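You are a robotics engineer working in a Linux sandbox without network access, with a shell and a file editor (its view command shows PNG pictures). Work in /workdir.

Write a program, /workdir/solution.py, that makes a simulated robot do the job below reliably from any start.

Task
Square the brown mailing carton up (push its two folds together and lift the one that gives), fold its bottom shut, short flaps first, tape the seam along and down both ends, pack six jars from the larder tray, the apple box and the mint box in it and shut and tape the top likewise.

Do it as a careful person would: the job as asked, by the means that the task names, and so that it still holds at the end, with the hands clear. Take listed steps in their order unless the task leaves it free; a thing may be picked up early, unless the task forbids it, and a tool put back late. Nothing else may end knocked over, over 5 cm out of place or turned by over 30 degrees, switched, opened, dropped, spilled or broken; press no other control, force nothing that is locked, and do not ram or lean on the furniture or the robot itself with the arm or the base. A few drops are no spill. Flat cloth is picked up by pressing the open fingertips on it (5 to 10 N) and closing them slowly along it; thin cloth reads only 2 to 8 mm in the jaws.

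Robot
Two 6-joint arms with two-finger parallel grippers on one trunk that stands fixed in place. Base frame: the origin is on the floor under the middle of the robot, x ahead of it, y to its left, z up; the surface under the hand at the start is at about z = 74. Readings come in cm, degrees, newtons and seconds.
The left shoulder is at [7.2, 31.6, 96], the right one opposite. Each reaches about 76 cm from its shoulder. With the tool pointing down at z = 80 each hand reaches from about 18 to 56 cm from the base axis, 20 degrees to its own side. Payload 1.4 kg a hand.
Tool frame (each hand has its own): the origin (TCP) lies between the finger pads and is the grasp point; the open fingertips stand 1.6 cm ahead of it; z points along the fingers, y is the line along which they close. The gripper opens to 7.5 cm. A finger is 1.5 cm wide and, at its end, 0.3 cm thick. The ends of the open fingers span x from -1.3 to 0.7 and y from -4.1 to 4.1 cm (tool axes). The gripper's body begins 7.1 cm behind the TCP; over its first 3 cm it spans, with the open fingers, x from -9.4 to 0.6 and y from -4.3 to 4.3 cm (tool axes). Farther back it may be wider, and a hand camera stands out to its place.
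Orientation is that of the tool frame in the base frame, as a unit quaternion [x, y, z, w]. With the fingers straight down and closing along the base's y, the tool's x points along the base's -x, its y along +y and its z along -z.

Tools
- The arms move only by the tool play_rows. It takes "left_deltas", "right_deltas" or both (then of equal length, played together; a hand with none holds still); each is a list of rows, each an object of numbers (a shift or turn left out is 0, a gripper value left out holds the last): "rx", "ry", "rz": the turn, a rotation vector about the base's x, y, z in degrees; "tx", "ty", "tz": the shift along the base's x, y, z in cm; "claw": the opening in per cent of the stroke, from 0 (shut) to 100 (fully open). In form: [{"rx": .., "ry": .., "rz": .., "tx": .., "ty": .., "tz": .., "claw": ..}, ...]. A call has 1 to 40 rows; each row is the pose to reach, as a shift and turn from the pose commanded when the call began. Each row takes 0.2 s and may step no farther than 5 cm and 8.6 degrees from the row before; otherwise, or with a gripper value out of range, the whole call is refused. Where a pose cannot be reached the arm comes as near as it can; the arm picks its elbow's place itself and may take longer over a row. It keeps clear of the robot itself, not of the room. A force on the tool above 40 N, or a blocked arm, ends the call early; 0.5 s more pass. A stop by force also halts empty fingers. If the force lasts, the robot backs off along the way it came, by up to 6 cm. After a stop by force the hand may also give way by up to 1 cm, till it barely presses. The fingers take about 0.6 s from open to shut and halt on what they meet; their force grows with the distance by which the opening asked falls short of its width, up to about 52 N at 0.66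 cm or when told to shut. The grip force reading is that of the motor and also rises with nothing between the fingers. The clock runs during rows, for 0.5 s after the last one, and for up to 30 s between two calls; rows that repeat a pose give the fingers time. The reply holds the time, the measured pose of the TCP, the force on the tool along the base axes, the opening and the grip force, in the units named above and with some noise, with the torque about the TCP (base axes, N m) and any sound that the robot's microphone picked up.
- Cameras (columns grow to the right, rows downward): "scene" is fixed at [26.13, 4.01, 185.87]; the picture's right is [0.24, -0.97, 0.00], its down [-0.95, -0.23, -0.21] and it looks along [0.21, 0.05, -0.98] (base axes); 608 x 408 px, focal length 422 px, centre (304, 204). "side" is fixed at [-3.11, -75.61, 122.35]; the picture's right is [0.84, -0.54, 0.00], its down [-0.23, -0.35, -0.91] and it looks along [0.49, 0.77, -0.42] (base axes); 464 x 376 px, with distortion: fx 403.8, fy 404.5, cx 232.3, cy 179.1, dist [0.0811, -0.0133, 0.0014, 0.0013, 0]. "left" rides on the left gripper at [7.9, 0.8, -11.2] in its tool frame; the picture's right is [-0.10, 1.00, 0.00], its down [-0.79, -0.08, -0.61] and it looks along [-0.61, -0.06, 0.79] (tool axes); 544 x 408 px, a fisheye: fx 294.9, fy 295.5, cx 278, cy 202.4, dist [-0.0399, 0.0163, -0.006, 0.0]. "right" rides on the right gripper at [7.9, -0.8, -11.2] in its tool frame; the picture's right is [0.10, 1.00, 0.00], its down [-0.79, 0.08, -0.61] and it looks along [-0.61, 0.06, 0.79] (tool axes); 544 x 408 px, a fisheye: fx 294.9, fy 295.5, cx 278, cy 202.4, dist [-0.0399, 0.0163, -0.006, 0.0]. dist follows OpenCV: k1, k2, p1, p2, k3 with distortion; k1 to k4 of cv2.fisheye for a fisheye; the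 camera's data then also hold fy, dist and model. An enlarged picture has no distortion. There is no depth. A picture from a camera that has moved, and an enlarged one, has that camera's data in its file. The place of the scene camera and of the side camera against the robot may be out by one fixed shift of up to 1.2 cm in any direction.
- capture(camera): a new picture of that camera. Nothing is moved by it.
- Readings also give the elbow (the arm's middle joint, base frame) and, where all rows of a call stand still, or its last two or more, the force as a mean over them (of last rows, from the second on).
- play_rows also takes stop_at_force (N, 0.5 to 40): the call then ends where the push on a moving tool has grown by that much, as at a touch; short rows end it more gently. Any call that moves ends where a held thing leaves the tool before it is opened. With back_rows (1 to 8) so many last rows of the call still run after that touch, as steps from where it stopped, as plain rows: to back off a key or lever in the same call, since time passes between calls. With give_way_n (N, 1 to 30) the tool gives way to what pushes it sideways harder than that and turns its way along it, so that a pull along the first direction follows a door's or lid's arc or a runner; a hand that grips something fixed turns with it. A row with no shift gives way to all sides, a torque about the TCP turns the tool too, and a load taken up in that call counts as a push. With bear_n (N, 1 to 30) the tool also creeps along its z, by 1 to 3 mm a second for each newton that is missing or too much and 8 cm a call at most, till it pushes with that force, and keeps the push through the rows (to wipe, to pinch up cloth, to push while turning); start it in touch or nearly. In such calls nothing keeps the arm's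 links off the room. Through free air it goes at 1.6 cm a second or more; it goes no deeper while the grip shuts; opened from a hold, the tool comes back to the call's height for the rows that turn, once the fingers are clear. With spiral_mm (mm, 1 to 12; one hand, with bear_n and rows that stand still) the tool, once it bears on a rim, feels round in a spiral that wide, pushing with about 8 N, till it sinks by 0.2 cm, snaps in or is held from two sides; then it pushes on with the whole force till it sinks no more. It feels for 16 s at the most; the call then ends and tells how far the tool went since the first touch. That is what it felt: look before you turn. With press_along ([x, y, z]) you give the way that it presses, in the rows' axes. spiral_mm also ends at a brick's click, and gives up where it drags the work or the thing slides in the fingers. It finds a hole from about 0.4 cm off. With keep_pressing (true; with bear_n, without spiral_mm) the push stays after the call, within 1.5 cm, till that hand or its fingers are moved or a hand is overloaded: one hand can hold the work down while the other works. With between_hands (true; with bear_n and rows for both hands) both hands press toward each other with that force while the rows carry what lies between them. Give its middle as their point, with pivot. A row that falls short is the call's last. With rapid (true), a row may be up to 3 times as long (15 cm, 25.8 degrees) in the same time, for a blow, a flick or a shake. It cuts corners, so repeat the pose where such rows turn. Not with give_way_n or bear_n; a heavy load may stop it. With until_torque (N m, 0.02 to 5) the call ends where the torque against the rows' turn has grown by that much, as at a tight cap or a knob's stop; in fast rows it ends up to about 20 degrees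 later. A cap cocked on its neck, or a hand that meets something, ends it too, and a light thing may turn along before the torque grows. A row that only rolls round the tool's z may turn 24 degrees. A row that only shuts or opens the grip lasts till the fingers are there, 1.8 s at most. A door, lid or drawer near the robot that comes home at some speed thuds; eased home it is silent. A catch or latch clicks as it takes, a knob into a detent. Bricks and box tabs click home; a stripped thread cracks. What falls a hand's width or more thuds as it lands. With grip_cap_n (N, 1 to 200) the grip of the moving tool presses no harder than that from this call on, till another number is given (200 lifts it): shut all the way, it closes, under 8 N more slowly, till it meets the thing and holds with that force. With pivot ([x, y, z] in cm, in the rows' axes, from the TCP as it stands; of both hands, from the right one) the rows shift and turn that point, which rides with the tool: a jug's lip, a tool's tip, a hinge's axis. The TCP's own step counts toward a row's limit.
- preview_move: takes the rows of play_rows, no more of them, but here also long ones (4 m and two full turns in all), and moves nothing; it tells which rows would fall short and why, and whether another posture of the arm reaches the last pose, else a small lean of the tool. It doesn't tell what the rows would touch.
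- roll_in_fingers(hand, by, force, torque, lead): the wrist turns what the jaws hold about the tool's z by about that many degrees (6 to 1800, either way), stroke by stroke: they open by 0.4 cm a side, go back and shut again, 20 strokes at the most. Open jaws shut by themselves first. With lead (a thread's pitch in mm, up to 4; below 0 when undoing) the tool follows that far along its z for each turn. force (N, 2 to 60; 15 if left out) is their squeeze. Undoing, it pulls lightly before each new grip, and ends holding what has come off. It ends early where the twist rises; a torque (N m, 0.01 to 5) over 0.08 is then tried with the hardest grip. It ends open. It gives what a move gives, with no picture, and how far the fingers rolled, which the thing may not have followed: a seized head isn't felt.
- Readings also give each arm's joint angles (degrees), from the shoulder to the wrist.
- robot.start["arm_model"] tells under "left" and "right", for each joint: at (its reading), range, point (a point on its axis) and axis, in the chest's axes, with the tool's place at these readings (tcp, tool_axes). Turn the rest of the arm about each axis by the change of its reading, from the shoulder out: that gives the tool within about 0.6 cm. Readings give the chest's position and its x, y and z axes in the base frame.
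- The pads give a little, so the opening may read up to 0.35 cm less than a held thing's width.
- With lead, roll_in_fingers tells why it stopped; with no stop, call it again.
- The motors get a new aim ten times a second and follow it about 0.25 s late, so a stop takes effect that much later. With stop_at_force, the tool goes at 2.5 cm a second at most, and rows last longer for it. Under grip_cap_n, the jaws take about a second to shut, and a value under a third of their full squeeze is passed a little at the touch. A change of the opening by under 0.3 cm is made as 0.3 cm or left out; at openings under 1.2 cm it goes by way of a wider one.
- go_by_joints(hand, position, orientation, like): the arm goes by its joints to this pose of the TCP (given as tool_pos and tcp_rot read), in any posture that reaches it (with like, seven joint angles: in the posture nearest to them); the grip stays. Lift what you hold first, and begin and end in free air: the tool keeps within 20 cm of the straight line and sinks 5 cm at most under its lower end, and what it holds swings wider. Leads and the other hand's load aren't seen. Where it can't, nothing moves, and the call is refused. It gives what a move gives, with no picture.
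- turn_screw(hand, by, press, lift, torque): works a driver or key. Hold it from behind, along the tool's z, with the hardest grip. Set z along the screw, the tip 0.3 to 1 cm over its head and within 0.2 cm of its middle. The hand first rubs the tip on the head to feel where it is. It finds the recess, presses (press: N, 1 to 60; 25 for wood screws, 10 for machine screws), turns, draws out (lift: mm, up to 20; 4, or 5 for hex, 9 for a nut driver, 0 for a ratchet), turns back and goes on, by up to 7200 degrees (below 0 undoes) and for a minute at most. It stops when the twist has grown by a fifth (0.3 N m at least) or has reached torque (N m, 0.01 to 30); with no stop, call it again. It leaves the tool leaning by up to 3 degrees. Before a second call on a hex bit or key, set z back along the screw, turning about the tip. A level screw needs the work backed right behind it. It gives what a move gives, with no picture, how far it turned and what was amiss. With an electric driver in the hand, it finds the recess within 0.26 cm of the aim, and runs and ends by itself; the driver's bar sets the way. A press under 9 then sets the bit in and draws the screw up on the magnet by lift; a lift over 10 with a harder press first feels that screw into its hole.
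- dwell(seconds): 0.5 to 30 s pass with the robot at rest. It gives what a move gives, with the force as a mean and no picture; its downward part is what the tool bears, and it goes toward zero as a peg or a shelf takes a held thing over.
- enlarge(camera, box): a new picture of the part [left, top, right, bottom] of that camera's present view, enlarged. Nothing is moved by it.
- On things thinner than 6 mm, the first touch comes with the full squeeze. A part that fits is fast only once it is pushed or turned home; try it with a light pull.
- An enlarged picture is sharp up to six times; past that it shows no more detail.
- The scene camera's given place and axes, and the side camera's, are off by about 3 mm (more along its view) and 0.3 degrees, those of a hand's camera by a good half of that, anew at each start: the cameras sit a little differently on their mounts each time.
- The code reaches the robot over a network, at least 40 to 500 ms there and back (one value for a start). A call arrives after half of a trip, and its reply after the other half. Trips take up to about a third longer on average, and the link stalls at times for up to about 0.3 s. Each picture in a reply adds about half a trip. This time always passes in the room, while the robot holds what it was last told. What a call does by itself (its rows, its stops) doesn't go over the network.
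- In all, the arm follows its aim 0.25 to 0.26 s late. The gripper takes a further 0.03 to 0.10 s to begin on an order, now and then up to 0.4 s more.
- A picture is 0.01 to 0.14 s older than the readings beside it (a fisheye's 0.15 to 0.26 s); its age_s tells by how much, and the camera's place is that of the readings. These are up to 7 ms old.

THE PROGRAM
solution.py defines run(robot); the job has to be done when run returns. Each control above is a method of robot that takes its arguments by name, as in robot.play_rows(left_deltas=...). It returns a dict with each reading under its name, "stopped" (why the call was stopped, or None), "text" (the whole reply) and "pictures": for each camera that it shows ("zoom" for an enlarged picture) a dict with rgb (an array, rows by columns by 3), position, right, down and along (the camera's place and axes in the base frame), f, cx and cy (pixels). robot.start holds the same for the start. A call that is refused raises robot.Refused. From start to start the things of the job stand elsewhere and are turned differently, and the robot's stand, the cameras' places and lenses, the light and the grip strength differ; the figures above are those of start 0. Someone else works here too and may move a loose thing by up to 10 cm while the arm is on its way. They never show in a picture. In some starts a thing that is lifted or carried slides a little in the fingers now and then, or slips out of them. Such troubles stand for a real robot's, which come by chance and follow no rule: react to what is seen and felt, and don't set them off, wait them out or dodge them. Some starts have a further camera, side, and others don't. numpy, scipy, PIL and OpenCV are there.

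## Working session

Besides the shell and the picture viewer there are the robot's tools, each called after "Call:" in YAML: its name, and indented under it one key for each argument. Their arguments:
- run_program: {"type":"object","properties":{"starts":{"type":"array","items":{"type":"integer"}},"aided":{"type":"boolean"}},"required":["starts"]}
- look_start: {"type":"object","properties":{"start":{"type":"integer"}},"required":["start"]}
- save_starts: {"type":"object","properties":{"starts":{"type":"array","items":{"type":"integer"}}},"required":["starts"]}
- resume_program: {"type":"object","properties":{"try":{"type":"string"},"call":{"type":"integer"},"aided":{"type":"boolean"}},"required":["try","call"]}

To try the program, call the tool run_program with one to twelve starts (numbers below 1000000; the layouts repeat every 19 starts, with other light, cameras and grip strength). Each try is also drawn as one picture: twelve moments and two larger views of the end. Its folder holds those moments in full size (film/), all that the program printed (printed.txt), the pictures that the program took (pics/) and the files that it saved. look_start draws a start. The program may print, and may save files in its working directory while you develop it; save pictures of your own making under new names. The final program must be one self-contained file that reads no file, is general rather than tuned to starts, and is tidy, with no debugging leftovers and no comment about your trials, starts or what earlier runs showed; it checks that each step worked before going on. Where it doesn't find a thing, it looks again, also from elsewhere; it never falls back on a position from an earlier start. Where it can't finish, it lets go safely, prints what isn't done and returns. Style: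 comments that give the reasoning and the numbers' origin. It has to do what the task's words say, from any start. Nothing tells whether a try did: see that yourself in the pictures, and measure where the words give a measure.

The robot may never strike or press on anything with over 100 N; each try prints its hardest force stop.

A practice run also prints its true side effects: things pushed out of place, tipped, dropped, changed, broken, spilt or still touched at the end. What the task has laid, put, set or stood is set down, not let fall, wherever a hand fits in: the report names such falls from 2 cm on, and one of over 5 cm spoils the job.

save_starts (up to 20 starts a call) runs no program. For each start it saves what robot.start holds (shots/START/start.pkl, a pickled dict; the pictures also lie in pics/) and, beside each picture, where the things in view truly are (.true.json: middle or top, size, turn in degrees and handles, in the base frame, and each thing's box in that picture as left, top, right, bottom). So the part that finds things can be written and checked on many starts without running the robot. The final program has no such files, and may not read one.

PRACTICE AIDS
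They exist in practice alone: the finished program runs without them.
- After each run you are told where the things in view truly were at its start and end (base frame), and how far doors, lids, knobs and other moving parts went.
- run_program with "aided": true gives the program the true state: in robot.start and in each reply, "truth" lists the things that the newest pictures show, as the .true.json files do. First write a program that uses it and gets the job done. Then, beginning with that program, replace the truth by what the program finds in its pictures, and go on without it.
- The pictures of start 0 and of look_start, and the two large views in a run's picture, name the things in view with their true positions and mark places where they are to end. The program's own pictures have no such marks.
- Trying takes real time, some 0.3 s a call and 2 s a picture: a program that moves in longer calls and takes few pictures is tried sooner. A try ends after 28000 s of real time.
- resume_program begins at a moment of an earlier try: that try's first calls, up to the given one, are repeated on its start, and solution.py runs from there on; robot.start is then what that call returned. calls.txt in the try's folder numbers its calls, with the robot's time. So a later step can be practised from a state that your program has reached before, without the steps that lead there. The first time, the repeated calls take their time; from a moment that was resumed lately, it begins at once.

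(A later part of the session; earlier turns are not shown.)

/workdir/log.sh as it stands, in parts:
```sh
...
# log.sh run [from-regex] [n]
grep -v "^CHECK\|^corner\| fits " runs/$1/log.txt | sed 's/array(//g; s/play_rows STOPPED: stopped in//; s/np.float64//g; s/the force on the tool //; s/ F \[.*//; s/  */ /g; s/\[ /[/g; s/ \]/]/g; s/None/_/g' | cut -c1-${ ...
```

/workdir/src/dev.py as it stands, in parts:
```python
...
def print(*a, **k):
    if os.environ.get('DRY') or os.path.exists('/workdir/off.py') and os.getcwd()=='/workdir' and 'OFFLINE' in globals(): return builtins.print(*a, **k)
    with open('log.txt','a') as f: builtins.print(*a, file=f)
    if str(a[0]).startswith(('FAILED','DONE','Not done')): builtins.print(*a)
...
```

```bash
cd /workdir && cp final_1345.py solution.py; d=$(ls -d runs/* | tail -1); echo $d; grep -v " fits \|CHECK\| C U " $d/log.txt | sed 's/  */ /g; s/array(//g; s/np.float64//g' | cut -c1-120
```

```text
runs/102_start251
RESUME ((0.04), -95, '095_start251', 7)
===== 8 pack jar 1 call 229 t 0
[232] 545s search jar 1 fisheye moved [ 0.3 -0.1] up [0. 0. 1.] 
[248] 581s search jar 1 scene NONE 
[248] 581s search jar 1 F scene NONE 
[248] 581s packed jar 1 [0. 0. 0.] 1.0
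===== 9 pack jar 2 call 249 t 584
[251] 587s search jar 3 fisheye moved [-0.1 0.1] up [0. 0. 1.] 
[267] 622s search jar 3 scene NONE 
[267] 622s search jar 3 F scene NONE 
[267] 622s packed jar 3 [0. 0. 0.] 1.0
===== 10 pack jar 3 call 268 t 625
[270] 629s search jar 6 fisheye moved [0.3 0. ] up [0. 0. 1.] 
[286] 664s search jar 6 scene moved [ 0. -0.2] up [-0. 0. 1.] 
[286] 664s packed jar 6 [0. 0. 0.] 1.0
===== 11 pack jar 4 call 287 t 666
[289] 670s search jar 2 fisheye moved [-0.2 -0.2] up [0. 0. 1.] 
 [293] play_rows STOPPED: stopped in row 4 (left hand): the held thing left the tool; the commanded pose is now the 
[293] 680s MISHAP a thing slipped out of the left hand
[309] 698s search jar 2 F scene moved [ 0.4 -0.3] up [0. 0. 1.] 
[309] 698s right gun [ 38.91 -44.29 76.9 ] [0. 0. 1.]
[312] 711s search jar 2 fisheye moved [ 0.2 -0.2] up [0. 0. 1.] 
 [315] play_rows STOPPED: stopped in row 2 (left hand): the force on the tool passed its limit at 40 N (the readings
[315] 717s MISHAP an arm ran into something
[322] 730s right gun [ 38.91 -44.29 76.9 ] [0. 0. 1.]
[324] 736s search jar 2 fisheye moved [-0.4 -0.1] up [0. 0. 1.] 
[340] 773s search jar 2 scene NONE 
[340] 773s search jar 2 F scene NONE 
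[340] 773s packed jar 2 [0. 0. 0.] 1.0
===== 12 pack jar 5 call 341 t 776
[341] 776s shift jar 5 16 2.68 ('left', [38. , 18. , 77.3]), [0., 0., 1.]))
[343] 783s search jar 5 fisheye moved [ 0.4 -0.1] up [0. 0. 1.] 
[355] 810s search jar 5 fisheye moved [-0.5 -0.2] up [0. 0. 1.] 
[371] 851s search jar 5 scene NONE 
[371] 851s search jar 5 F scene NONE 
[371] 851s packed jar 5 [0. 0. 0.] 1.0
===== 13 pack jar 6 call 372 t 853
[372] 853s shift jar 4 22 6.44 ('left', [38. , 24. , 77.3]), [0., 0., 1.]))
[374] 859s search jar 4 fisheye moved [-0.2 0.1] up [0. 0. 1.] 
[386] 884s search jar 4 fisheye moved [-0. 0.1] up [0. 0. 1.] 
[402] 920s search jar 4 scene NONE 
[402] 920s search jar 4 F scene NONE 
[402] 920s packed jar 4 [0. 0. 0.] 1.0
===== 14 pack the apple box call 403 t 923
[405] 928s search apple box fisheye moved [ 0. -0.1] up [0. 0. 1.] 
[421] 966s search apple box scene moved [-0. 0.] up [0. 0. 1.] 
[421] 966s packed apple box [0. 0. 0.] 1.0
===== 15 pack the mint box call 422 t 968
[422] 968s shift mint box 5 3.65 ('right', [ 41. , -57. , 77.6]), [0., 0., 1.]))
[424] 975s search mint box fisheye moved [-0.3 -0.3] up [0. 0. 1.] 
[436] 1002s search mint box fisheye moved [ 0.5 -0.5] up [0. 0. 1.] 
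[452] 1039s search mint box scene moved [0.2 0. ] up [0. 0. 1.] 
[452] 1039s packed mint box [0. 0. 0.] 1.0
DONE up to 15
```

```bash
cd /workdir && ls -la solution.py final_1345.py && cmp solution.py final_1345.py && echo same && python3 -c "import ast;ast.parse(open('solution.py').read());print('ok')" && ls | head -100
```

```text
-rw-r--r-- 1 agent agent 142816 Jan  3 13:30 final_1345.py
-rw-r--r-- 1 agent agent 142816 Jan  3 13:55 solution.py
same
ok
__pycache__
ar.py
body.py
build.sh
cases.pkl
dl.sh
dry.py
dryall.py
e1.py
edit.py
ends.png
ends.py
ends2.py
ev.pkl
ev.py
ev2.py
ev3.py
evshow.py
exp
final.sh
final_0910.py
final_1240.py
final_1345.py
final_preview.py
find000.pkl
find000.png
fit.py
fit2.py
gf.py
glare.py
k.py
k2.py
k3.py
keep
last.sh
lat.py
lb.py
log.sh
m0.png
m1.png
m12.png
m16.png
m4.png
m8.png
mis.sh
mont.py
off.py
p1.txt
p2.txt
pack3.py
pack_search.py
pack_search2.py
pics
pk.py
pk2.py
ps1.pkl
ps2.pkl
reg.py
reg12.pkl
reg18.pkl
reg2.py
reg6.pkl
rg.py
rg2.py
runs
selfc.py
shots
solution.py
sq.py
src
src_bak_0640
src_bak_0830
src_bak_1220
src_ctx10
st.py
start0
sv.py
t0.png
t1.png
t1.py
t2.png
t3.png
unused.py
v.png
v2.png
wall.py
```

Call:
run_program:
  starts: [266,267,268,269,270,271,272,273,274,275,276,277]

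```text
start 266: the program ran to its end; ended at 925 s after 458 calls; force stops 0; side effects: none; picture: runs/103_start266/film.png
truly, at the start (base frame, cm): brown mailing carton middle [41.0, 13.7, 74.2], turned -87.0 degrees; jar middle [36.6, 40.7, 77.7], turned -99.0 degrees; brown mailing carton inside top [36.8, 13.4, 81.8], turned -87.0 degrees; jar middle [44.5, 32.3, 77.7], turned -99.0 degrees; jar middle [52.4, 40.7, 77.7], turned -90.0 degrees; jar middle [44.5, 40.7, 77.7], turned -81.0 degrees; jar middle [52.4, 32.3, 77.7], turned -81.0 degrees; jar middle [36.6, 32.3, 77.7], turned -90.0 degrees; apple box middle [39.9, -38.1, 77.6], turned -88.0 degrees; mint box middle [54.4, -39.4, 77.6], turned -67.0 degrees; brown mailing carton back bottom flap middle [33.2, -1.7, 75.1], turned to 0.0 degrees (shut 90.0, open 0.0); brown mailing carton right bottom flap middle [33.7, -5.2, 74.4], turned to -0.0 degrees (shut 90.0, open 0.0); brown mailing carton front bottom flap middle [32.4, 13.2, 74.2], turned to 0.0 degrees (shut 90.0, open 0.0); brown mailing carton left bottom flap middle [32.6, 16.7, 74.8], turned to 0.0 degrees (shut 90.0, open 0.0); brown mailing carton back wall middle [41.8, -1.3, 75.1], turned to 178.0 degrees (shut 90.0, open 0.0); brown mailing carton right wall middle [42.0, -4.8, 74.4], turned to 2.0 degrees (shut 90.0, open 0.0)
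truly, at the end (base frame, cm): brown mailing carton middle [45.3, 3.1, 79.0], turned -44.0 degrees; jar middle [33.8, -2.7, 78.0], turned -37.0 degrees; brown mailing carton inside top [40.0, -2.4, 74.8], turned -44.0 degrees; jar middle [34.0, 2.7, 78.0], turned -152.0 degrees; jar middle [40.0, 3.3, 78.0], turned 172.0 degrees; jar middle [39.5, -2.3, 77.6], turned -119.0 degrees; jar middle [44.4, -0.5, 77.9], turned -154.0 degrees; jar middle [37.7, -6.9, 77.8], turned 19.0 degrees; apple box middle [47.5, -6.3, 78.3], turned -41.0 degrees; mint box middle [42.7, -10.5, 78.3], turned -95.0 degrees; larder tray middle [44.5, 36.5, 74.7], turned -90.0 degrees; red tape gun middle [47.6, -21.5, 76.9], turned 8.0 degrees; brown mailing carton back wall middle [35.1, -8.4, 79.0], turned to 92.6 degrees (shut 90.0, open 0.0); brown mailing carton back top flap middle [37.8, -5.6, 83.8], turned to 90.3 degrees (shut 90.0, open 0.0); brown mailing carton right top flap middle [45.4, -7.9, 83.4], turned to 90.0 degrees (shut 90.0, open 0.0); brown mailing carton left wall middle [32.2, 5.1, 79.0], turned to 87.4 degrees (shut 90.0, open 0.0)
truly, parts that move: brown mailing carton back bottom flap turns from 90 (shut) to 0 (open) degrees: 0 at the start, -11.6 to 90.3 on the way, 90 at the end; brown mailing carton right bottom flap turns from 90 (shut) to 0 (open) degrees: -0 at the start, -0 to 108.5 on the way, 89.7 at the end; brown mailing carton front bottom flap turns from 90 (shut) to 0 (open) degrees: 0 at the start, -1.4 to 90.3 on the way, 90 at the end; brown mailing carton left bottom flap turns from 90 (shut) to 0 (open) degrees: 0 at the start, 0 to 105.2 on the way, 89.7 at the end; brown mailing carton back wall turns from 90 (shut) to 0 (open) degrees: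 178 at the start, 45 to 178 on the way, 92.6 at the end; brown mailing carton right wall turns from 90 (shut) to 0 (open) degrees: 2 at the start, 2 to 135 on the way, 87.4 at the end; brown mailing carton left wall turns from 90 (shut) to 0 (open) degrees: 2 at the start, 2 to 102.7 on the way, 87.4 at the end; brown mailing carton left top flap turns from 90 (shut) to 0 (open) degrees: 0 at the start, -0.2 to 100.9 on the way, 90 at the end
Done: the carton is packed and taped.

start 267: the program ran to its end; ended at 1088 s after 481 calls; force stops 0; side effects: none; picture: runs/103_start267/film.png
truly, at the start (base frame, cm): brown mailing carton middle [49.0, -10.9, 74.2], turned -113.0 degrees; jar middle [46.6, 17.3, 77.7], turned -90.0 degrees; brown mailing carton inside top [45.1, -9.3, 81.9], turned -113.0 degrees; jar middle [62.4, 17.3, 77.7], turned -81.0 degrees; jar middle [62.4, 25.7, 77.7], turned -90.0 degrees; jar middle [46.6, 25.7, 77.7], turned -99.0 degrees; jar middle [54.5, 25.7, 77.7], turned -81.0 degrees; jar middle [54.5, 17.3, 77.7], turned -99.0 degrees; apple box middle [48.6, -54.3, 77.6], turned -89.0 degrees; mint box middle [64.2, -55.4, 77.6], turned -102.0 degrees; brown mailing carton back bottom flap middle [35.2, -21.4, 75.1], turned to 0.0 degrees (shut 90.0, open 0.0); brown mailing carton front bottom flap middle [41.0, -7.6, 74.2], turned to 0.0 degrees (shut 90.0, open 0.0); brown mailing carton right bottom flap middle [34.2, -24.8, 74.4], turned to -0.0 degrees (shut 90.0, open 0.0); brown mailing carton left bottom flap middle [42.7, -4.5, 74.9], turned to 0.0 degrees (shut 90.0, open 0.0); brown mailing carton back wall middle [43.2, -24.8, 75.1], turned to 178.0 degrees (shut 90.0, open 0.0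); brown mailing carton right wall middle [41.8, -28.0, 74.4], turned to 2.0 degrees (shut 90.0, open 0.0)
truly, at the end (base frame, cm): brown mailing carton middle [45.4, 3.9, 79.0], turned -46.0 degrees; jar middle [33.7, -1.7, 78.0], turned -34.0 degrees; brown mailing carton inside top [39.9, -1.5, 74.8], turned -46.0 degrees; jar middle [34.0, 3.5, 78.0], turned -154.0 degrees; jar middle [40.0, 4.2, 78.0], turned 98.0 degrees; jar middle [39.6, -1.1, 77.6], turned 130.0 degrees; jar middle [44.4, 0.2, 77.9], turned 115.0 degrees; jar middle [37.7, -5.8, 77.8], turned -41.0 degrees; apple box middle [47.0, -5.2, 78.3], turned -42.0 degrees; mint box middle [42.2, -9.3, 78.3], turned -96.0 degrees; red tape gun middle [57.5, -37.2, 76.9], turned -2.0 degrees; brown mailing carton back wall middle [34.8, -7.3, 79.0], turned to 92.6 degrees (shut 90.0, open 0.0); brown mailing carton back top flap middle [37.6, -4.6, 83.8], turned to 90.3 degrees (shut 90.0, open 0.0); brown mailing carton left wall middle [32.3, 6.3, 79.0], turned to 87.4 degrees (shut 90.0, open 0.0); brown mailing carton right top flap middle [45.1, -7.1, 83.4], turned to 90.0 degrees (shut 90.0, open 0.0); brown mailing carton left top flap middle [35.1, 3.7, 83.4], turned to 90.0 degrees (shut 90.0, open 0.0)
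truly, parts that move: brown mailing carton back bottom flap turns from 90 (shut) to 0 (open) degrees: 0 at the start, -11.2 to 90.3 on the way, 90 at the end; brown mailing carton front bottom flap turns from 90 (shut) to 0 (open) degrees: 0 at the start, -1.4 to 90.3 on the way, 90.1 at the end; brown mailing carton right bottom flap turns from 90 (shut) to 0 (open) degrees: -0 at the start, -0 to 108.6 on the way, 89.7 at the end; brown mailing carton left bottom flap turns from 90 (shut) to 0 (open) degrees: 0 at the start, 0 to 105.6 on the way, 89.7 at the end; brown mailing carton back wall turns from 90 (shut) to 0 (open) degrees: 178 at the start, 45 to 178 on the way, 92.6 at the end; brown mailing carton right wall turns from 90 (shut) to 0 (open) degrees: 2 at the start, 2 to 135 on the way, 87.4 at the end; brown mailing carton back top flap turns from 90 (shut) to 0 (open) degrees: 0.3 at the start, -1.4 to 90.3 on the way, 90.3 at the end; brown mailing carton right top flap turns from 90 (shut) to 0 (open) degrees: -0 at the start, -0 to 100.8 on the way, 90 at the end
Done: the carton is packed and taped.

start 268: the program ran to its end; ended at 1092 s after 519 calls; force stops 0; side effects: none; picture: runs/103_start268/film.png
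truly, at the start (base frame, cm): brown mailing carton middle [42.4, 0.3, 74.2], turned -110.0 degrees; jar middle [57.4, 30.7, 77.7], turned -90.0 degrees; brown mailing carton inside top [38.4, 1.7, 81.8], turned -110.0 degrees; jar middle [57.4, 22.3, 77.7], turned -81.0 degrees; jar middle [49.5, 30.7, 77.7], turned -81.0 degrees; jar middle [49.5, 22.3, 77.7], turned -99.0 degrees; jar middle [41.6, 30.7, 77.7], turned -99.0 degrees; jar middle [41.6, 22.3, 77.7], turned -90.0 degrees; apple box middle [43.8, -51.8, 77.6], turned -102.0 degrees; mint box middle [56.1, -49.3, 77.6], turned -58.0 degrees; brown mailing carton back bottom flap middle [29.1, -10.8, 75.1], turned to 0.0 degrees (shut 90.0, open 0.0); brown mailing carton right bottom flap middle [28.2, -14.2, 74.4], turned to -0.0 degrees (shut 90.0, open 0.0); brown mailing carton back wall middle [37.1, -13.8, 75.1], turned to 178.0 degrees (shut 90.0, open 0.0); brown mailing carton front bottom flap middle [34.3, 3.3, 74.2], turned to 0.0 degrees (shut 90.0, open 0.0); brown mailing carton right wall middle [35.9, -17.1, 74.4], turned to 2.0 degrees (shut 90.0, open 0.0); brown mailing carton left bottom flap middle [35.9, 6.4, 74.8], turned to 0.0 degrees (shut 90.0, open 0.0)
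truly, at the end (base frame, cm): brown mailing carton middle [46.1, 3.4, 79.0], turned -46.0 degrees; jar middle [34.4, -2.0, 78.0], turned -47.0 degrees; brown mailing carton inside top [40.6, -1.9, 74.8], turned -46.0 degrees; jar middle [34.8, 3.0, 78.0], turned -153.0 degrees; jar middle [41.0, 3.9, 78.0], turned -96.0 degrees; jar middle [40.4, -1.8, 77.6], turned -139.0 degrees; jar middle [45.2, -0.3, 77.9], turned -121.0 degrees; jar middle [38.5, -6.5, 77.8], turned 85.0 degrees; apple box middle [48.0, -5.8, 78.3], turned -42.0 degrees; mint box middle [43.3, -9.8, 78.3], turned -96.0 degrees; larder tray middle [49.5, 26.5, 74.7], turned -90.0 degrees; brown mailing carton back wall middle [35.6, -7.7, 79.0], turned to 92.6 degrees (shut 90.0, open 0.0); red tape gun middle [55.8, -31.3, 76.9], turned 13.0 degrees; brown mailing carton left wall middle [33.0, 5.9, 79.0], turned to 87.4 degrees (shut 90.0, open 0.0); brown mailing carton back top flap middle [38.3, -5.1, 83.8], turned to 90.3 degrees (shut 90.0, open 0.0); brown mailing carton left top flap middle [35.8, 3.2, 83.4], turned to 90.0 degrees (shut 90.0, open 0.0)
truly, parts that move: brown mailing carton back bottom flap turns from 90 (shut) to 0 (open) degrees: 0 at the start, -11.3 to 90.3 on the way, 90 at the end; brown mailing carton right bottom flap turns from 90 (shut) to 0 (open) degrees: -0 at the start, -0 to 109.5 on the way, 89.7 at the end; brown mailing carton back wall turns from 90 (shut) to 0 (open) degrees: 178 at the start, 45 to 178 on the way, 92.6 at the end; brown mailing carton front bottom flap turns from 90 (shut) to 0 (open) degrees: 0 at the start, -1 to 90.3 on the way, 90 at the end; brown mailing carton right wall turns from 90 (shut) to 0 (open) degrees: 2 at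 the start, 2 to 135 on the way, 87.4 at the end; brown mailing carton left bottom flap turns from 90 (shut) to 0 (open) degrees: 0 at the start, 0 to 104.3 on the way, 89.7 at the end; brown mailing carton right top flap turns from 90 (shut) to 0 (open) degrees: -0 at the start, -0 to 100.9 on the way, 90 at the end; brown mailing carton back top flap turns from 90 (shut) to 0 (open) degrees: 0 at the start, -1.3 to 90.3 on the way, 90.3 at the end
Done: the carton is packed and taped.

start 269: the program ran to its end; ended at 1109 s after 570 calls; force stops 0; side effects: none; picture: runs/103_start269/film.png
truly, at the start (base frame, cm): brown mailing carton middle [42.4, 1.3, 74.2], turned -78.0 degrees; jar middle [57.4, 30.7, 77.7], turned -90.0 degrees; brown mailing carton inside top [38.3, 0.4, 81.8], turned -78.0 degrees; jar middle [49.5, 22.3, 77.7], turned -99.0 degrees; jar middle [41.6, 22.3, 77.7], turned -90.0 degrees; jar middle [41.6, 30.7, 77.7], turned -99.0 degrees; jar middle [57.4, 22.3, 77.7], turned -81.0 degrees; jar middle [49.5, 30.7, 77.7], turned -81.0 degrees; apple box middle [48.6, -47.2, 77.6], turned -69.0 degrees; mint box middle [56.0, -47.6, 77.6], turned -59.0 degrees; brown mailing carton front bottom flap middle [34.0, -0.5, 74.2], turned to 0.0 degrees (shut 90.0, open 0.0); brown mailing carton left bottom flap middle [33.6, 3.1, 74.8], turned to 0.0 degrees (shut 90.0, open 0.0); brown mailing carton back bottom flap middle [37.0, -15.1, 75.1], turned to 0.0 degrees (shut 90.0, open 0.0); brown mailing carton right bottom flap middle [38.0, -18.5, 74.4], turned to -0.0 degrees (shut 90.0, open 0.0); brown mailing carton left wall middle [41.7, 4.7, 74.8], turned to 2.0 degrees (shut 90.0, open 0.0); brown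 mailing carton back wall middle [45.4, -13.4, 75.1], turned to 178.0 degrees (shut 90.0, open 0.0)
truly, at the end (base frame, cm): brown mailing carton middle [45.0, 4.1, 79.0], turned -41.0 degrees; jar middle [33.7, -2.5, 78.0], turned -30.0 degrees; brown mailing carton inside top [40.0, -1.7, 74.8], turned -41.0 degrees; jar middle [33.4, 3.2, 78.0], turned -151.0 degrees; jar middle [39.8, 4.3, 78.0], turned -92.0 degrees; jar middle [39.4, -1.3, 77.6], turned -133.0 degrees; jar middle [44.3, 0.5, 77.9], turned 25.0 degrees; jar middle [37.9, -6.2, 77.8], turned -26.0 degrees; apple box middle [47.2, -4.7, 78.3], turned 142.0 degrees; mint box middle [42.7, -9.6, 78.3], turned -92.0 degrees; larder tray middle [49.5, 26.5, 74.7], turned -90.0 degrees; red tape gun middle [51.4, -31.7, 76.9], turned 13.0 degrees; brown mailing carton left wall middle [31.5, 5.7, 79.0], turned to 90.0 degrees (shut 90.0, open 0.0); brown mailing carton left top flap middle [34.4, 3.2, 83.4], turned to 90.0 degrees (shut 90.0, open 0.0); brown mailing carton back wall middle [34.8, -7.4, 79.0], turned to 90.0 degrees (shut 90.0, open 0.0); brown mailing carton back top flap middle [37.4, -4.6, 83.8], turned to 90.3 degrees (shut 90.0, open 0.0)
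truly, parts that move: brown mailing carton front bottom flap turns from 90 (shut) to 0 (open) degrees: 0 at the start, -1.4 to 90.3 on the way, 90 at the end; brown mailing carton left bottom flap turns from 90 (shut) to 0 (open) degrees: 0 at the start, 0 to 99.9 on the way, 89.7 at the end; brown mailing carton back bottom flap turns from 90 (shut) to 0 (open) degrees: 0 at the start, -12.1 to 90.3 on the way, 90 at the end; brown mailing carton right bottom flap turns from 90 (shut) to 0 (open) degrees: -0 at the start, -0 to 107.7 on the way, 89.7 at the end; brown mailing carton left wall turns from 90 (shut) to 0 (open) degrees: 2 at the start, 2 to 101.8 on the way, 90 at the end; brown mailing carton back wall turns from 90 (shut) to 0 (open) degrees: 178 at the start, 45 to 178 on the way, 90 at the end; brown mailing carton right wall turns from 90 (shut) to 0 (open) degrees: 2 at the start, 2 to 135 on the way, 90 at the end; brown mailing carton right top flap turns from 90 (shut) to 0 (open) degrees: -0 at the start, -0 to 101.3 on the way, 90 at the end
Done: the carton is packed and taped.

start 270: the program ran to its end; ended at 1105 s after 499 calls; force stops 0; side effects: none; picture: runs/103_start270/film.png
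truly, at the start (base frame, cm): jar middle [54.5, 17.3, 77.7], turned -99.0 degrees; brown mailing carton inside top [42.8, 0.0, 81.8], turned -110.0 degrees; jar middle [54.5, 25.7, 77.7], turned -81.0 degrees; jar middle [62.4, 17.3, 77.7], turned -81.0 degrees; jar middle [62.4, 25.7, 77.7], turned -90.0 degrees; jar middle [46.6, 25.7, 77.7], turned -99.0 degrees; jar middle [46.6, 17.3, 77.7], turned -90.0 degrees; apple box middle [48.8, -52.2, 77.6], turned -100.0 degrees; mint box middle [63.3, -55.7, 77.6], turned -74.0 degrees; brown mailing carton back bottom flap middle [33.6, -12.6, 75.1], turned to 0.0 degrees (shut 90.0, open 0.0); brown mailing carton right bottom flap middle [32.7, -16.0, 74.4], turned to -0.0 degrees (shut 90.0, open 0.0); brown mailing carton front bottom flap middle [38.7, 1.5, 74.2], turned to 0.0 degrees (shut 90.0, open 0.0); brown mailing carton back wall middle [41.7, -15.5, 75.1], turned to 178.0 degrees (shut 90.0, open 0.0); brown mailing carton left bottom flap middle [40.2, 4.7, 74.8], turned to 0.0 degrees (shut 90.0, open 0.0); brown mailing carton right wall middle [40.5, -18.9, 74.4], turned to 2.0 degrees (shut 90.0, open 0.0); brown mailing carton left wall middle [48.0, 1.9, 74.8], turned to 2.0 degrees (shut 90.0, open 0.0)
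truly, at the end (base frame, cm): brown mailing carton middle [45.5, 3.5, 79.0], turned -44.0 degrees; jar middle [34.3, -2.5, 78.0], turned -35.0 degrees; brown mailing carton inside top [40.2, -2.0, 74.8], turned -44.0 degrees; jar middle [34.3, 2.8, 78.0], turned -154.0 degrees; jar middle [40.5, 3.6, 78.0], turned 81.0 degrees; jar middle [40.1, -1.8, 77.6], turned -44.0 degrees; jar middle [45.0, -0.3, 77.9], turned 119.0 degrees; jar middle [38.4, -6.5, 77.8], turned -42.0 degrees; apple box middle [47.8, -5.5, 78.3], turned -42.0 degrees; mint box middle [42.9, -9.9, 78.3], turned -95.0 degrees; red tape gun middle [55.5, -35.9, 76.9], turned -9.0 degrees; brown mailing carton back wall middle [35.4, -8.0, 79.0], turned to 92.6 degrees (shut 90.0, open 0.0); brown mailing carton left wall middle [32.4, 5.5, 79.0], turned to 87.4 degrees (shut 90.0, open 0.0); brown mailing carton back top flap middle [38.0, -5.3, 83.8], turned to 90.3 degrees (shut 90.0, open 0.0); brown mailing carton left top flap middle [35.2, 3.0, 83.4], turned to 90.0 degrees (shut 90.0, open 0.0); larder tray middle [54.5, 21.5, 74.7], turned -90.0 degrees
truly, parts that move: brown mailing carton back bottom flap turns from 90 (shut) to 0 (open) degrees: 0 at the start, -10.9 to 90.3 on the way, 90 at the end; brown mailing carton right bottom flap turns from 90 (shut) to 0 (open) degrees: -0 at the start, -0 to 110.5 on the way, 89.7 at the end; brown mailing carton front bottom flap turns from 90 (shut) to 0 (open) degrees: 0 at the start, -1.4 to 90.3 on the way, 90 at the end; brown mailing carton back wall turns from 90 (shut) to 0 (open) degrees: 178 at the start, 45 to 178 on the way, 92.6 at the end; brown mailing carton left bottom flap turns from 90 (shut) to 0 (open) degrees: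 0 at the start, 0 to 105 on the way, 89.7 at the end; brown mailing carton right wall turns from 90 (shut) to 0 (open) degrees: 2 at the start, 2 to 135 on the way, 87.4 at the end; brown mailing carton left wall turns from 90 (shut) to 0 (open) degrees: 2 at the start, 2 to 135 on the way, 87.4 at the end; brown mailing carton back top flap turns from 90 (shut) to 0 (open) degrees: 0 at the start, -1.3 to 90.3 on the way, 90.3 at the end
Done: the carton is packed and taped.

start 271: the program ran to its end; ended at 1324 s after 542 calls; force stops 0; side effects: none; picture: runs/103_start271/film.png
truly, at the start (base frame, cm): jar middle [62.4, 45.7, 77.7], turned -90.0 degrees; brown mailing carton inside top [45.4, 19.0, 81.8], turned -90.0 degrees; jar middle [54.5, 45.7, 77.7], turned -81.0 degrees; jar middle [46.6, 45.7, 77.7], turned -99.0 degrees; jar middle [54.5, 37.3, 77.7], turned -99.0 degrees; jar middle [46.6, 37.3, 77.7], turned -90.0 degrees; jar middle [62.4, 37.3, 77.7], turned -81.0 degrees; apple box middle [47.6, -33.5, 77.6], turned -109.0 degrees; mint box middle [61.1, -35.3, 77.6], turned -93.0 degrees; brown mailing carton back bottom flap middle [40.9, 4.0, 75.1], turned to 0.0 degrees (shut 90.0, open 0.0); brown mailing carton right bottom flap middle [41.3, 0.5, 74.4], turned to -0.0 degrees (shut 90.0, open 0.0); brown mailing carton back wall middle [49.6, 4.0, 75.1], turned to 178.0 degrees (shut 90.0, open 0.0); brown mailing carton right wall middle [49.6, 0.5, 74.4], turned to 2.0 degrees (shut 90.0, open 0.0); brown mailing carton front bottom flap middle [41.0, 19.0, 74.2], turned to 0.0 degrees (shut 90.0, open 0.0); brown mailing carton left bottom flap middle [41.4, 22.5, 74.8], turned to 0.0 degrees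 (shut 90.0, open 0.0); brown mailing carton right top flap middle [57.8, 0.5, 74.4], turned to -0.0 degrees (shut 90.0, open 0.0)
truly, at the end (base frame, cm): brown mailing carton middle [46.3, 3.9, 79.0], turned -45.0 degrees; jar middle [34.7, -1.9, 78.0], turned -36.0 degrees; brown mailing carton inside top [40.8, -1.5, 74.8], turned -45.0 degrees; jar middle [34.9, 3.7, 78.0], turned -153.0 degrees; jar middle [41.2, 4.3, 78.0], turned -100.0 degrees; jar middle [40.4, -1.2, 77.6], turned -30.0 degrees; jar middle [45.3, 0.2, 77.8], turned 145.0 degrees; jar middle [38.6, -5.9, 77.8], turned -40.0 degrees; apple box middle [48.1, -5.1, 78.3], turned -42.0 degrees; mint box middle [43.3, -9.3, 78.3], turned -97.0 degrees; larder tray middle [54.5, 41.5, 74.7], turned -90.0 degrees; brown mailing carton back wall middle [35.8, -7.4, 79.0], turned to 92.6 degrees (shut 90.0, open 0.0); brown mailing carton left wall middle [33.2, 6.2, 79.0], turned to 87.4 degrees (shut 90.0, open 0.0); brown mailing carton back top flap middle [38.6, -4.7, 83.8], turned to 90.3 degrees (shut 90.0, open 0.0); brown mailing carton left top flap middle [36.0, 3.6, 83.4], turned to 90.0 degrees (shut 90.0, open 0.0); brown mailing carton right top flap middle [46.1, -7.1, 83.4], turned to 90.0 degrees (shut 90.0, open 0.0)
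truly, parts that move: brown mailing carton back bottom flap turns from 90 (shut) to 0 (open) degrees: 0 at the start, -12.2 to 90.3 on the way, 90 at the end; brown mailing carton right bottom flap turns from 90 (shut) to 0 (open) degrees: -0 at the start, -0 to 107.3 on the way, 89.7 at the end; brown mailing carton back wall turns from 90 (shut) to 0 (open) degrees: 178 at the start, 45 to 178 on the way, 92.6 at the end; brown mailing carton right wall turns from 90 (shut) to 0 (open) degrees: 2 at the start, 2 to 135 on the way, 87.4 at the end; brown mailing carton front bottom flap turns from 90 (shut) to 0 (open) degrees: 0 at the start, -1.4 to 90.3 on the way, 90 at the end; brown mailing carton left bottom flap turns from 90 (shut) to 0 (open) degrees: 0 at the start, 0 to 105.6 on the way, 89.7 at the end; brown mailing carton right top flap turns from 90 (shut) to 0 (open) degrees: -0 at the start, -0 to 100.6 on the way, 90 at the end; brown mailing carton left wall turns from 90 (shut) to 0 (open) degrees: 2 at the start, 2 to 100.9 on the way, 87.4 at the end
Done: the carton is packed and taped.

start 272: the program ran to its end; ended at 1303 s after 673 calls; force stops 0; side effects: none; picture: runs/103_start272/film.png
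truly, at the start (base frame, cm): brown mailing carton middle [42.8, -9.6, 74.2], turned -96.0 degrees; jar middle [49.5, 25.7, 77.7], turned -81.0 degrees; brown mailing carton inside top [38.6, -9.1, 81.9], turned -96.0 degrees; jar middle [49.5, 17.3, 77.7], turned -99.0 degrees; jar middle [57.4, 17.3, 77.7], turned -81.0 degrees; jar middle [41.6, 17.3, 77.7], turned -90.0 degrees; jar middle [41.6, 25.7, 77.7], turned -99.0 degrees; jar middle [57.4, 25.7, 77.7], turned -90.0 degrees; apple box middle [43.9, -52.3, 77.6], turned -83.0 degrees; mint box middle [55.2, -54.7, 77.6], turned -69.0 degrees; brown mailing carton back bottom flap middle [32.6, -23.5, 75.1], turned to 0.0 degrees (shut 90.0, open 0.0); brown mailing carton back wall middle [41.1, -24.5, 75.1], turned to 178.0 degrees (shut 90.0, open 0.0); brown mailing carton right bottom flap middle [32.6, -27.1, 74.4], turned to -0.0 degrees (shut 90.0, open 0.0); brown mailing carton front bottom flap middle [34.2, -8.6, 74.2], turned to 0.0 degrees (shut 90.0, open 0.0); brown mailing carton right wall middle [40.8, -28.0, 74.4], turned to 2.0 degrees (shut 90.0, open 0.0); brown mailing carton left bottom flap middle [35.0, -5.2, 74.9], turned to 0.0 degrees (shut 90.0, open 0.0)
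truly, at the end (base frame, cm): brown mailing carton middle [43.1, 2.3, 79.0], turned -43.0 degrees; jar middle [32.0, -3.6, 78.0], turned -31.0 degrees; brown mailing carton inside top [37.9, -3.4, 74.8], turned -43.0 degrees; jar middle [31.8, 1.7, 78.0], turned -152.0 degrees; jar middle [37.9, 2.5, 78.0], turned 99.0 degrees; jar middle [37.4, -2.8, 77.6], turned -118.0 degrees; jar middle [42.2, -1.2, 77.8], turned 33.0 degrees; jar middle [36.1, -7.6, 77.8], turned -29.0 degrees; apple box middle [45.6, -7.1, 78.3], turned 140.0 degrees; mint box middle [40.8, -11.1, 78.3], turned -93.0 degrees; brown mailing carton back top flap middle [35.2, -7.2, 86.1], turned to 52.9 degrees (shut 90.0, open 0.0); larder tray middle [49.5, 21.5, 74.7], turned -90.0 degrees; brown mailing carton back wall middle [33.1, -9.4, 79.0], turned to 92.6 degrees (shut 90.0, open 0.0); red tape gun middle [55.9, -34.3, 76.9], turned -3.0 degrees; brown mailing carton right top flap middle [43.4, -8.7, 83.5], turned to 88.8 degrees (shut 90.0, open 0.0); brown mailing carton left wall middle [29.9, 4.0, 79.0], turned to 87.4 degrees (shut 90.0, open 0.0)
truly, parts that move: brown mailing carton back bottom flap turns from 90 (shut) to 0 (open) degrees: 0 at the start, -12.5 to 90.3 on the way, 90 at the end; brown mailing carton back wall turns from 90 (shut) to 0 (open) degrees: 178 at the start, 45 to 178 on the way, 92.6 at the end; brown mailing carton right bottom flap turns from 90 (shut) to 0 (open) degrees: -0 at the start, -0 to 108.3 on the way, 89.7 at the end; brown mailing carton front bottom flap turns from 90 (shut) to 0 (open) degrees: 0 at the start, -0.5 to 90.3 on the way, 90 at the end; brown mailing carton right wall turns from 90 (shut) to 0 (open) degrees: 2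 at the start, 2 to 135 on the way, 87.4 at the end; brown mailing carton left bottom flap turns from 90 (shut) to 0 (open) degrees: 0 at the start, 0 to 103.6 on the way, 89.7 at the end; brown mailing carton right top flap turns from 90 (shut) to 0 (open) degrees: -0 at the start, -0 to 100.7 on the way, 88.8 at the end; brown mailing carton back top flap turns from 90 (shut) to 0 (open) degrees: 0.2 at the start, -1.5 to 90.3 on the way, 52.9 at the end
Not done: tape the top, put the tape gun back (an arm cannot get to its work).

start 273: the program ran to its end; ended at 1127 s after 469 calls; force stops 0; side effects: none; picture: runs/103_start273/film.png
truly, at the start (base frame, cm): brown mailing carton middle [39.5, 2.5, 74.2], turned -101.0 degrees; jar middle [44.5, 22.3, 77.7], turned -99.0 degrees; brown mailing carton inside top [35.4, 3.3, 81.8], turned -101.0 degrees; jar middle [52.4, 22.3, 77.7], turned -81.0 degrees; jar middle [36.6, 22.3, 77.7], turned -90.0 degrees; jar middle [44.5, 30.7, 77.7], turned -81.0 degrees; jar middle [52.4, 30.7, 77.7], turned -90.0 degrees; jar middle [36.6, 30.7, 77.7], turned -99.0 degrees; apple box middle [39.7, -48.3, 77.6], turned -72.0 degrees; mint box middle [51.8, -48.4, 77.6], turned -101.0 degrees; brown mailing carton back bottom flap middle [28.2, -10.6, 75.1], turned to 0.0 degrees (shut 90.0, open 0.0); brown mailing carton right bottom flap middle [27.9, -14.1, 74.4], turned to -0.0 degrees (shut 90.0, open 0.0); brown mailing carton back wall middle [36.7, -12.2, 75.1], turned to 178.0 degrees (shut 90.0, open 0.0); brown mailing carton front bottom flap middle [31.0, 4.1, 74.2], turned to 0.0 degrees (shut 90.0, open 0.0); larder tray middle [44.5, 26.5, 74.7], turned -90.0 degrees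; brown mailing carton left bottom flap middle [32.1, 7.5, 74.8], turned to 0.0 degrees (shut 90.0, open 0.0)
truly, at the end (base frame, cm): brown mailing carton middle [46.9, 3.6, 79.0], turned -45.0 degrees; jar middle [35.5, -2.1, 78.0], turned -34.0 degrees; brown mailing carton inside top [41.5, -1.8, 74.8], turned -45.0 degrees; jar middle [35.7, 3.2, 78.0], turned -154.0 degrees; jar middle [41.7, 4.1, 78.0], turned -172.0 degrees; jar middle [41.5, -1.6, 77.6], turned -137.0 degrees; jar middle [46.2, 0.0, 77.9], turned 101.0 degrees; jar middle [39.4, -6.3, 77.8], turned 4.0 degrees; apple box middle [49.0, -5.7, 78.3], turned 139.0 degrees; mint box middle [44.0, -10.0, 78.3], turned -96.0 degrees; red tape gun middle [45.9, -34.3, 76.9], turned -7.0 degrees; larder tray middle [44.5, 26.5, 74.7], turned -90.0 degrees; brown mailing carton back wall middle [36.5, -7.7, 79.0], turned to 92.6 degrees (shut 90.0, open 0.0); brown mailing carton back top flap middle [39.2, -5.0, 83.8], turned to 90.3 degrees (shut 90.0, open 0.0); brown mailing carton left wall middle [33.8, 5.9, 79.0], turned to 87.4 degrees (shut 90.0, open 0.0); brown mailing carton left top flap middle [36.6, 3.3, 83.4], turned to 90.0 degrees (shut 90.0, open 0.0)
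truly, parts that move: brown mailing carton back bottom flap turns from 90 (shut) to 0 (open) degrees: 0 at the start, -11 to 90.3 on the way, 90 at the end; brown mailing carton right bottom flap turns from 90 (shut) to 0 (open) degrees: -0 at the start, -0 to 104.9 on the way, 89.7 at the end; brown mailing carton back wall turns from 90 (shut) to 0 (open) degrees: 178 at the start, 45 to 178 on the way, 92.6 at the end; brown mailing carton front bottom flap turns from 90 (shut) to 0 (open) degrees: 0 at the start, -0.7 to 90.3 on the way, 90 at the end; brown mailing carton left bottom flap turns from 90 (shut) to 0 (open) degrees: 0 at the start, 0 to 97.9 on the way, 89.7 at the end; brown mailing carton back top flap turns from 90 (shut) to 0 (open) degrees: 0 at the start, -1.4 to 90.3 on the way, 90.3 at the end; brown mailing carton right top flap turns from 90 (shut) to 0 (open) degrees: -0 at the start, -0 to 101 on the way, 90 at the end; brown mailing carton right wall turns from 90 (shut) to 0 (open) degrees: 2 at the start, 2 to 135 on the way, 87.4 at the end
Done: the carton is packed and taped.

start 274: the program ran to its end; ended at 982 s after 502 calls; force stops 0; side effects: none; picture: runs/103_start274/film.png
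truly, at the start (base frame, cm): brown mailing carton middle [35.2, 3.1, 74.2], turned -93.0 degrees; jar middle [31.6, 30.7, 77.7], turned -99.0 degrees; brown mailing carton inside top [31.0, 3.3, 81.8], turned -93.0 degrees; jar middle [39.5, 22.3, 77.7], turned -99.0 degrees; jar middle [47.4, 30.7, 77.7], turned -90.0 degrees; jar middle [31.6, 22.3, 77.7], turned -90.0 degrees; jar middle [39.5, 30.7, 77.7], turned -81.0 degrees; jar middle [47.4, 22.3, 77.7], turned -81.0 degrees; apple box middle [36.4, -50.4, 77.6], turned -95.0 degrees; mint box middle [47.8, -47.3, 77.6], turned -88.0 degrees; brown mailing carton back bottom flap middle [25.7, -11.4, 75.1], turned to 0.0 degrees (shut 90.0, open 0.0); larder tray middle [39.5, 26.5, 74.7], turned -90.0 degrees; brown mailing carton back wall middle [34.3, -11.9, 75.1], turned to 178.0 degrees (shut 90.0, open 0.0); brown mailing carton front bottom flap middle [26.5, 3.6, 74.2], turned to 0.0 degrees (shut 90.0, open 0.0); brown mailing carton right bottom flap middle [25.8, -14.9, 74.4], turned to -0.0 degrees (shut 90.0, open 0.0); brown mailing carton left bottom flap middle [27.1, 7.1, 74.8], turned to 0.0 degrees (shut 90.0, open 0.0)
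truly, at the end (base frame, cm): brown mailing carton middle [46.9, 3.2, 79.0], turned -43.0 degrees; jar middle [35.9, -2.7, 78.0], turned -46.0 degrees; brown mailing carton inside top [41.7, -2.5, 74.8], turned -43.0 degrees; jar middle [35.6, 2.5, 78.0], turned -145.0 degrees; jar middle [42.2, 3.5, 78.0], turned -165.0 degrees; jar middle [41.6, -2.2, 77.6], turned -136.0 degrees; jar middle [46.3, -0.6, 77.9], turned 13.0 degrees; jar middle [39.9, -7.0, 77.8], turned -28.0 degrees; apple box middle [49.3, -5.8, 78.3], turned -40.0 degrees; mint box middle [44.4, -10.2, 78.3], turned -93.0 degrees; red tape gun middle [40.4, -29.6, 76.9], turned -3.0 degrees; larder tray middle [39.5, 26.6, 74.7], turned -90.0 degrees; brown mailing carton back wall middle [36.8, -8.4, 79.0], turned to 91.9 degrees (shut 90.0, open 0.0); brown mailing carton back top flap middle [39.4, -5.6, 83.8], turned to 90.3 degrees (shut 90.0, open 0.0); brown mailing carton left wall middle [33.7, 5.0, 79.0], turned to 88.1 degrees (shut 90.0, open 0.0); brown mailing carton left top flap middle [36.5, 2.5, 83.4], turned to 90.0 degrees (shut 90.0, open 0.0)
truly, parts that move: brown mailing carton back bottom flap turns from 90 (shut) to 0 (open) degrees: 0 at the start, -12 to 90.3 on the way, 90 at the end; brown mailing carton back wall turns from 90 (shut) to 0 (open) degrees: 178 at the start, 45 to 178 on the way, 91.9 at the end; brown mailing carton front bottom flap turns from 90 (shut) to 0 (open) degrees: 0 at the start, -1.4 to 90.3 on the way, 90 at the end; brown mailing carton right bottom flap turns from 90 (shut) to 0 (open) degrees: -0 at the start, -0 to 108.6 on the way, 89.7 at the end; brown mailing carton left bottom flap turns from 90 (shut) to 0 (open) degrees: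 0 at the start, 0 to 102.7 on the way, 89.7 at the end; brown mailing carton right top flap turns from 90 (shut) to 0 (open) degrees: -0 at the start, -0 to 100.8 on the way, 90 at the end; brown mailing carton right wall turns from 90 (shut) to 0 (open) degrees: 2 at the start, 2 to 135 on the way, 88.1 at the end; brown mailing carton back top flap turns from 90 (shut) to 0 (open) degrees: 0 at the start, -1.4 to 90.3 on the way, 90.3 at the end
Done: the carton is packed and taped.

start 275: the program ran to its end; ended at 1138 s after 553 calls; force stops 0; side effects: none; picture: runs/103_start275/film.png
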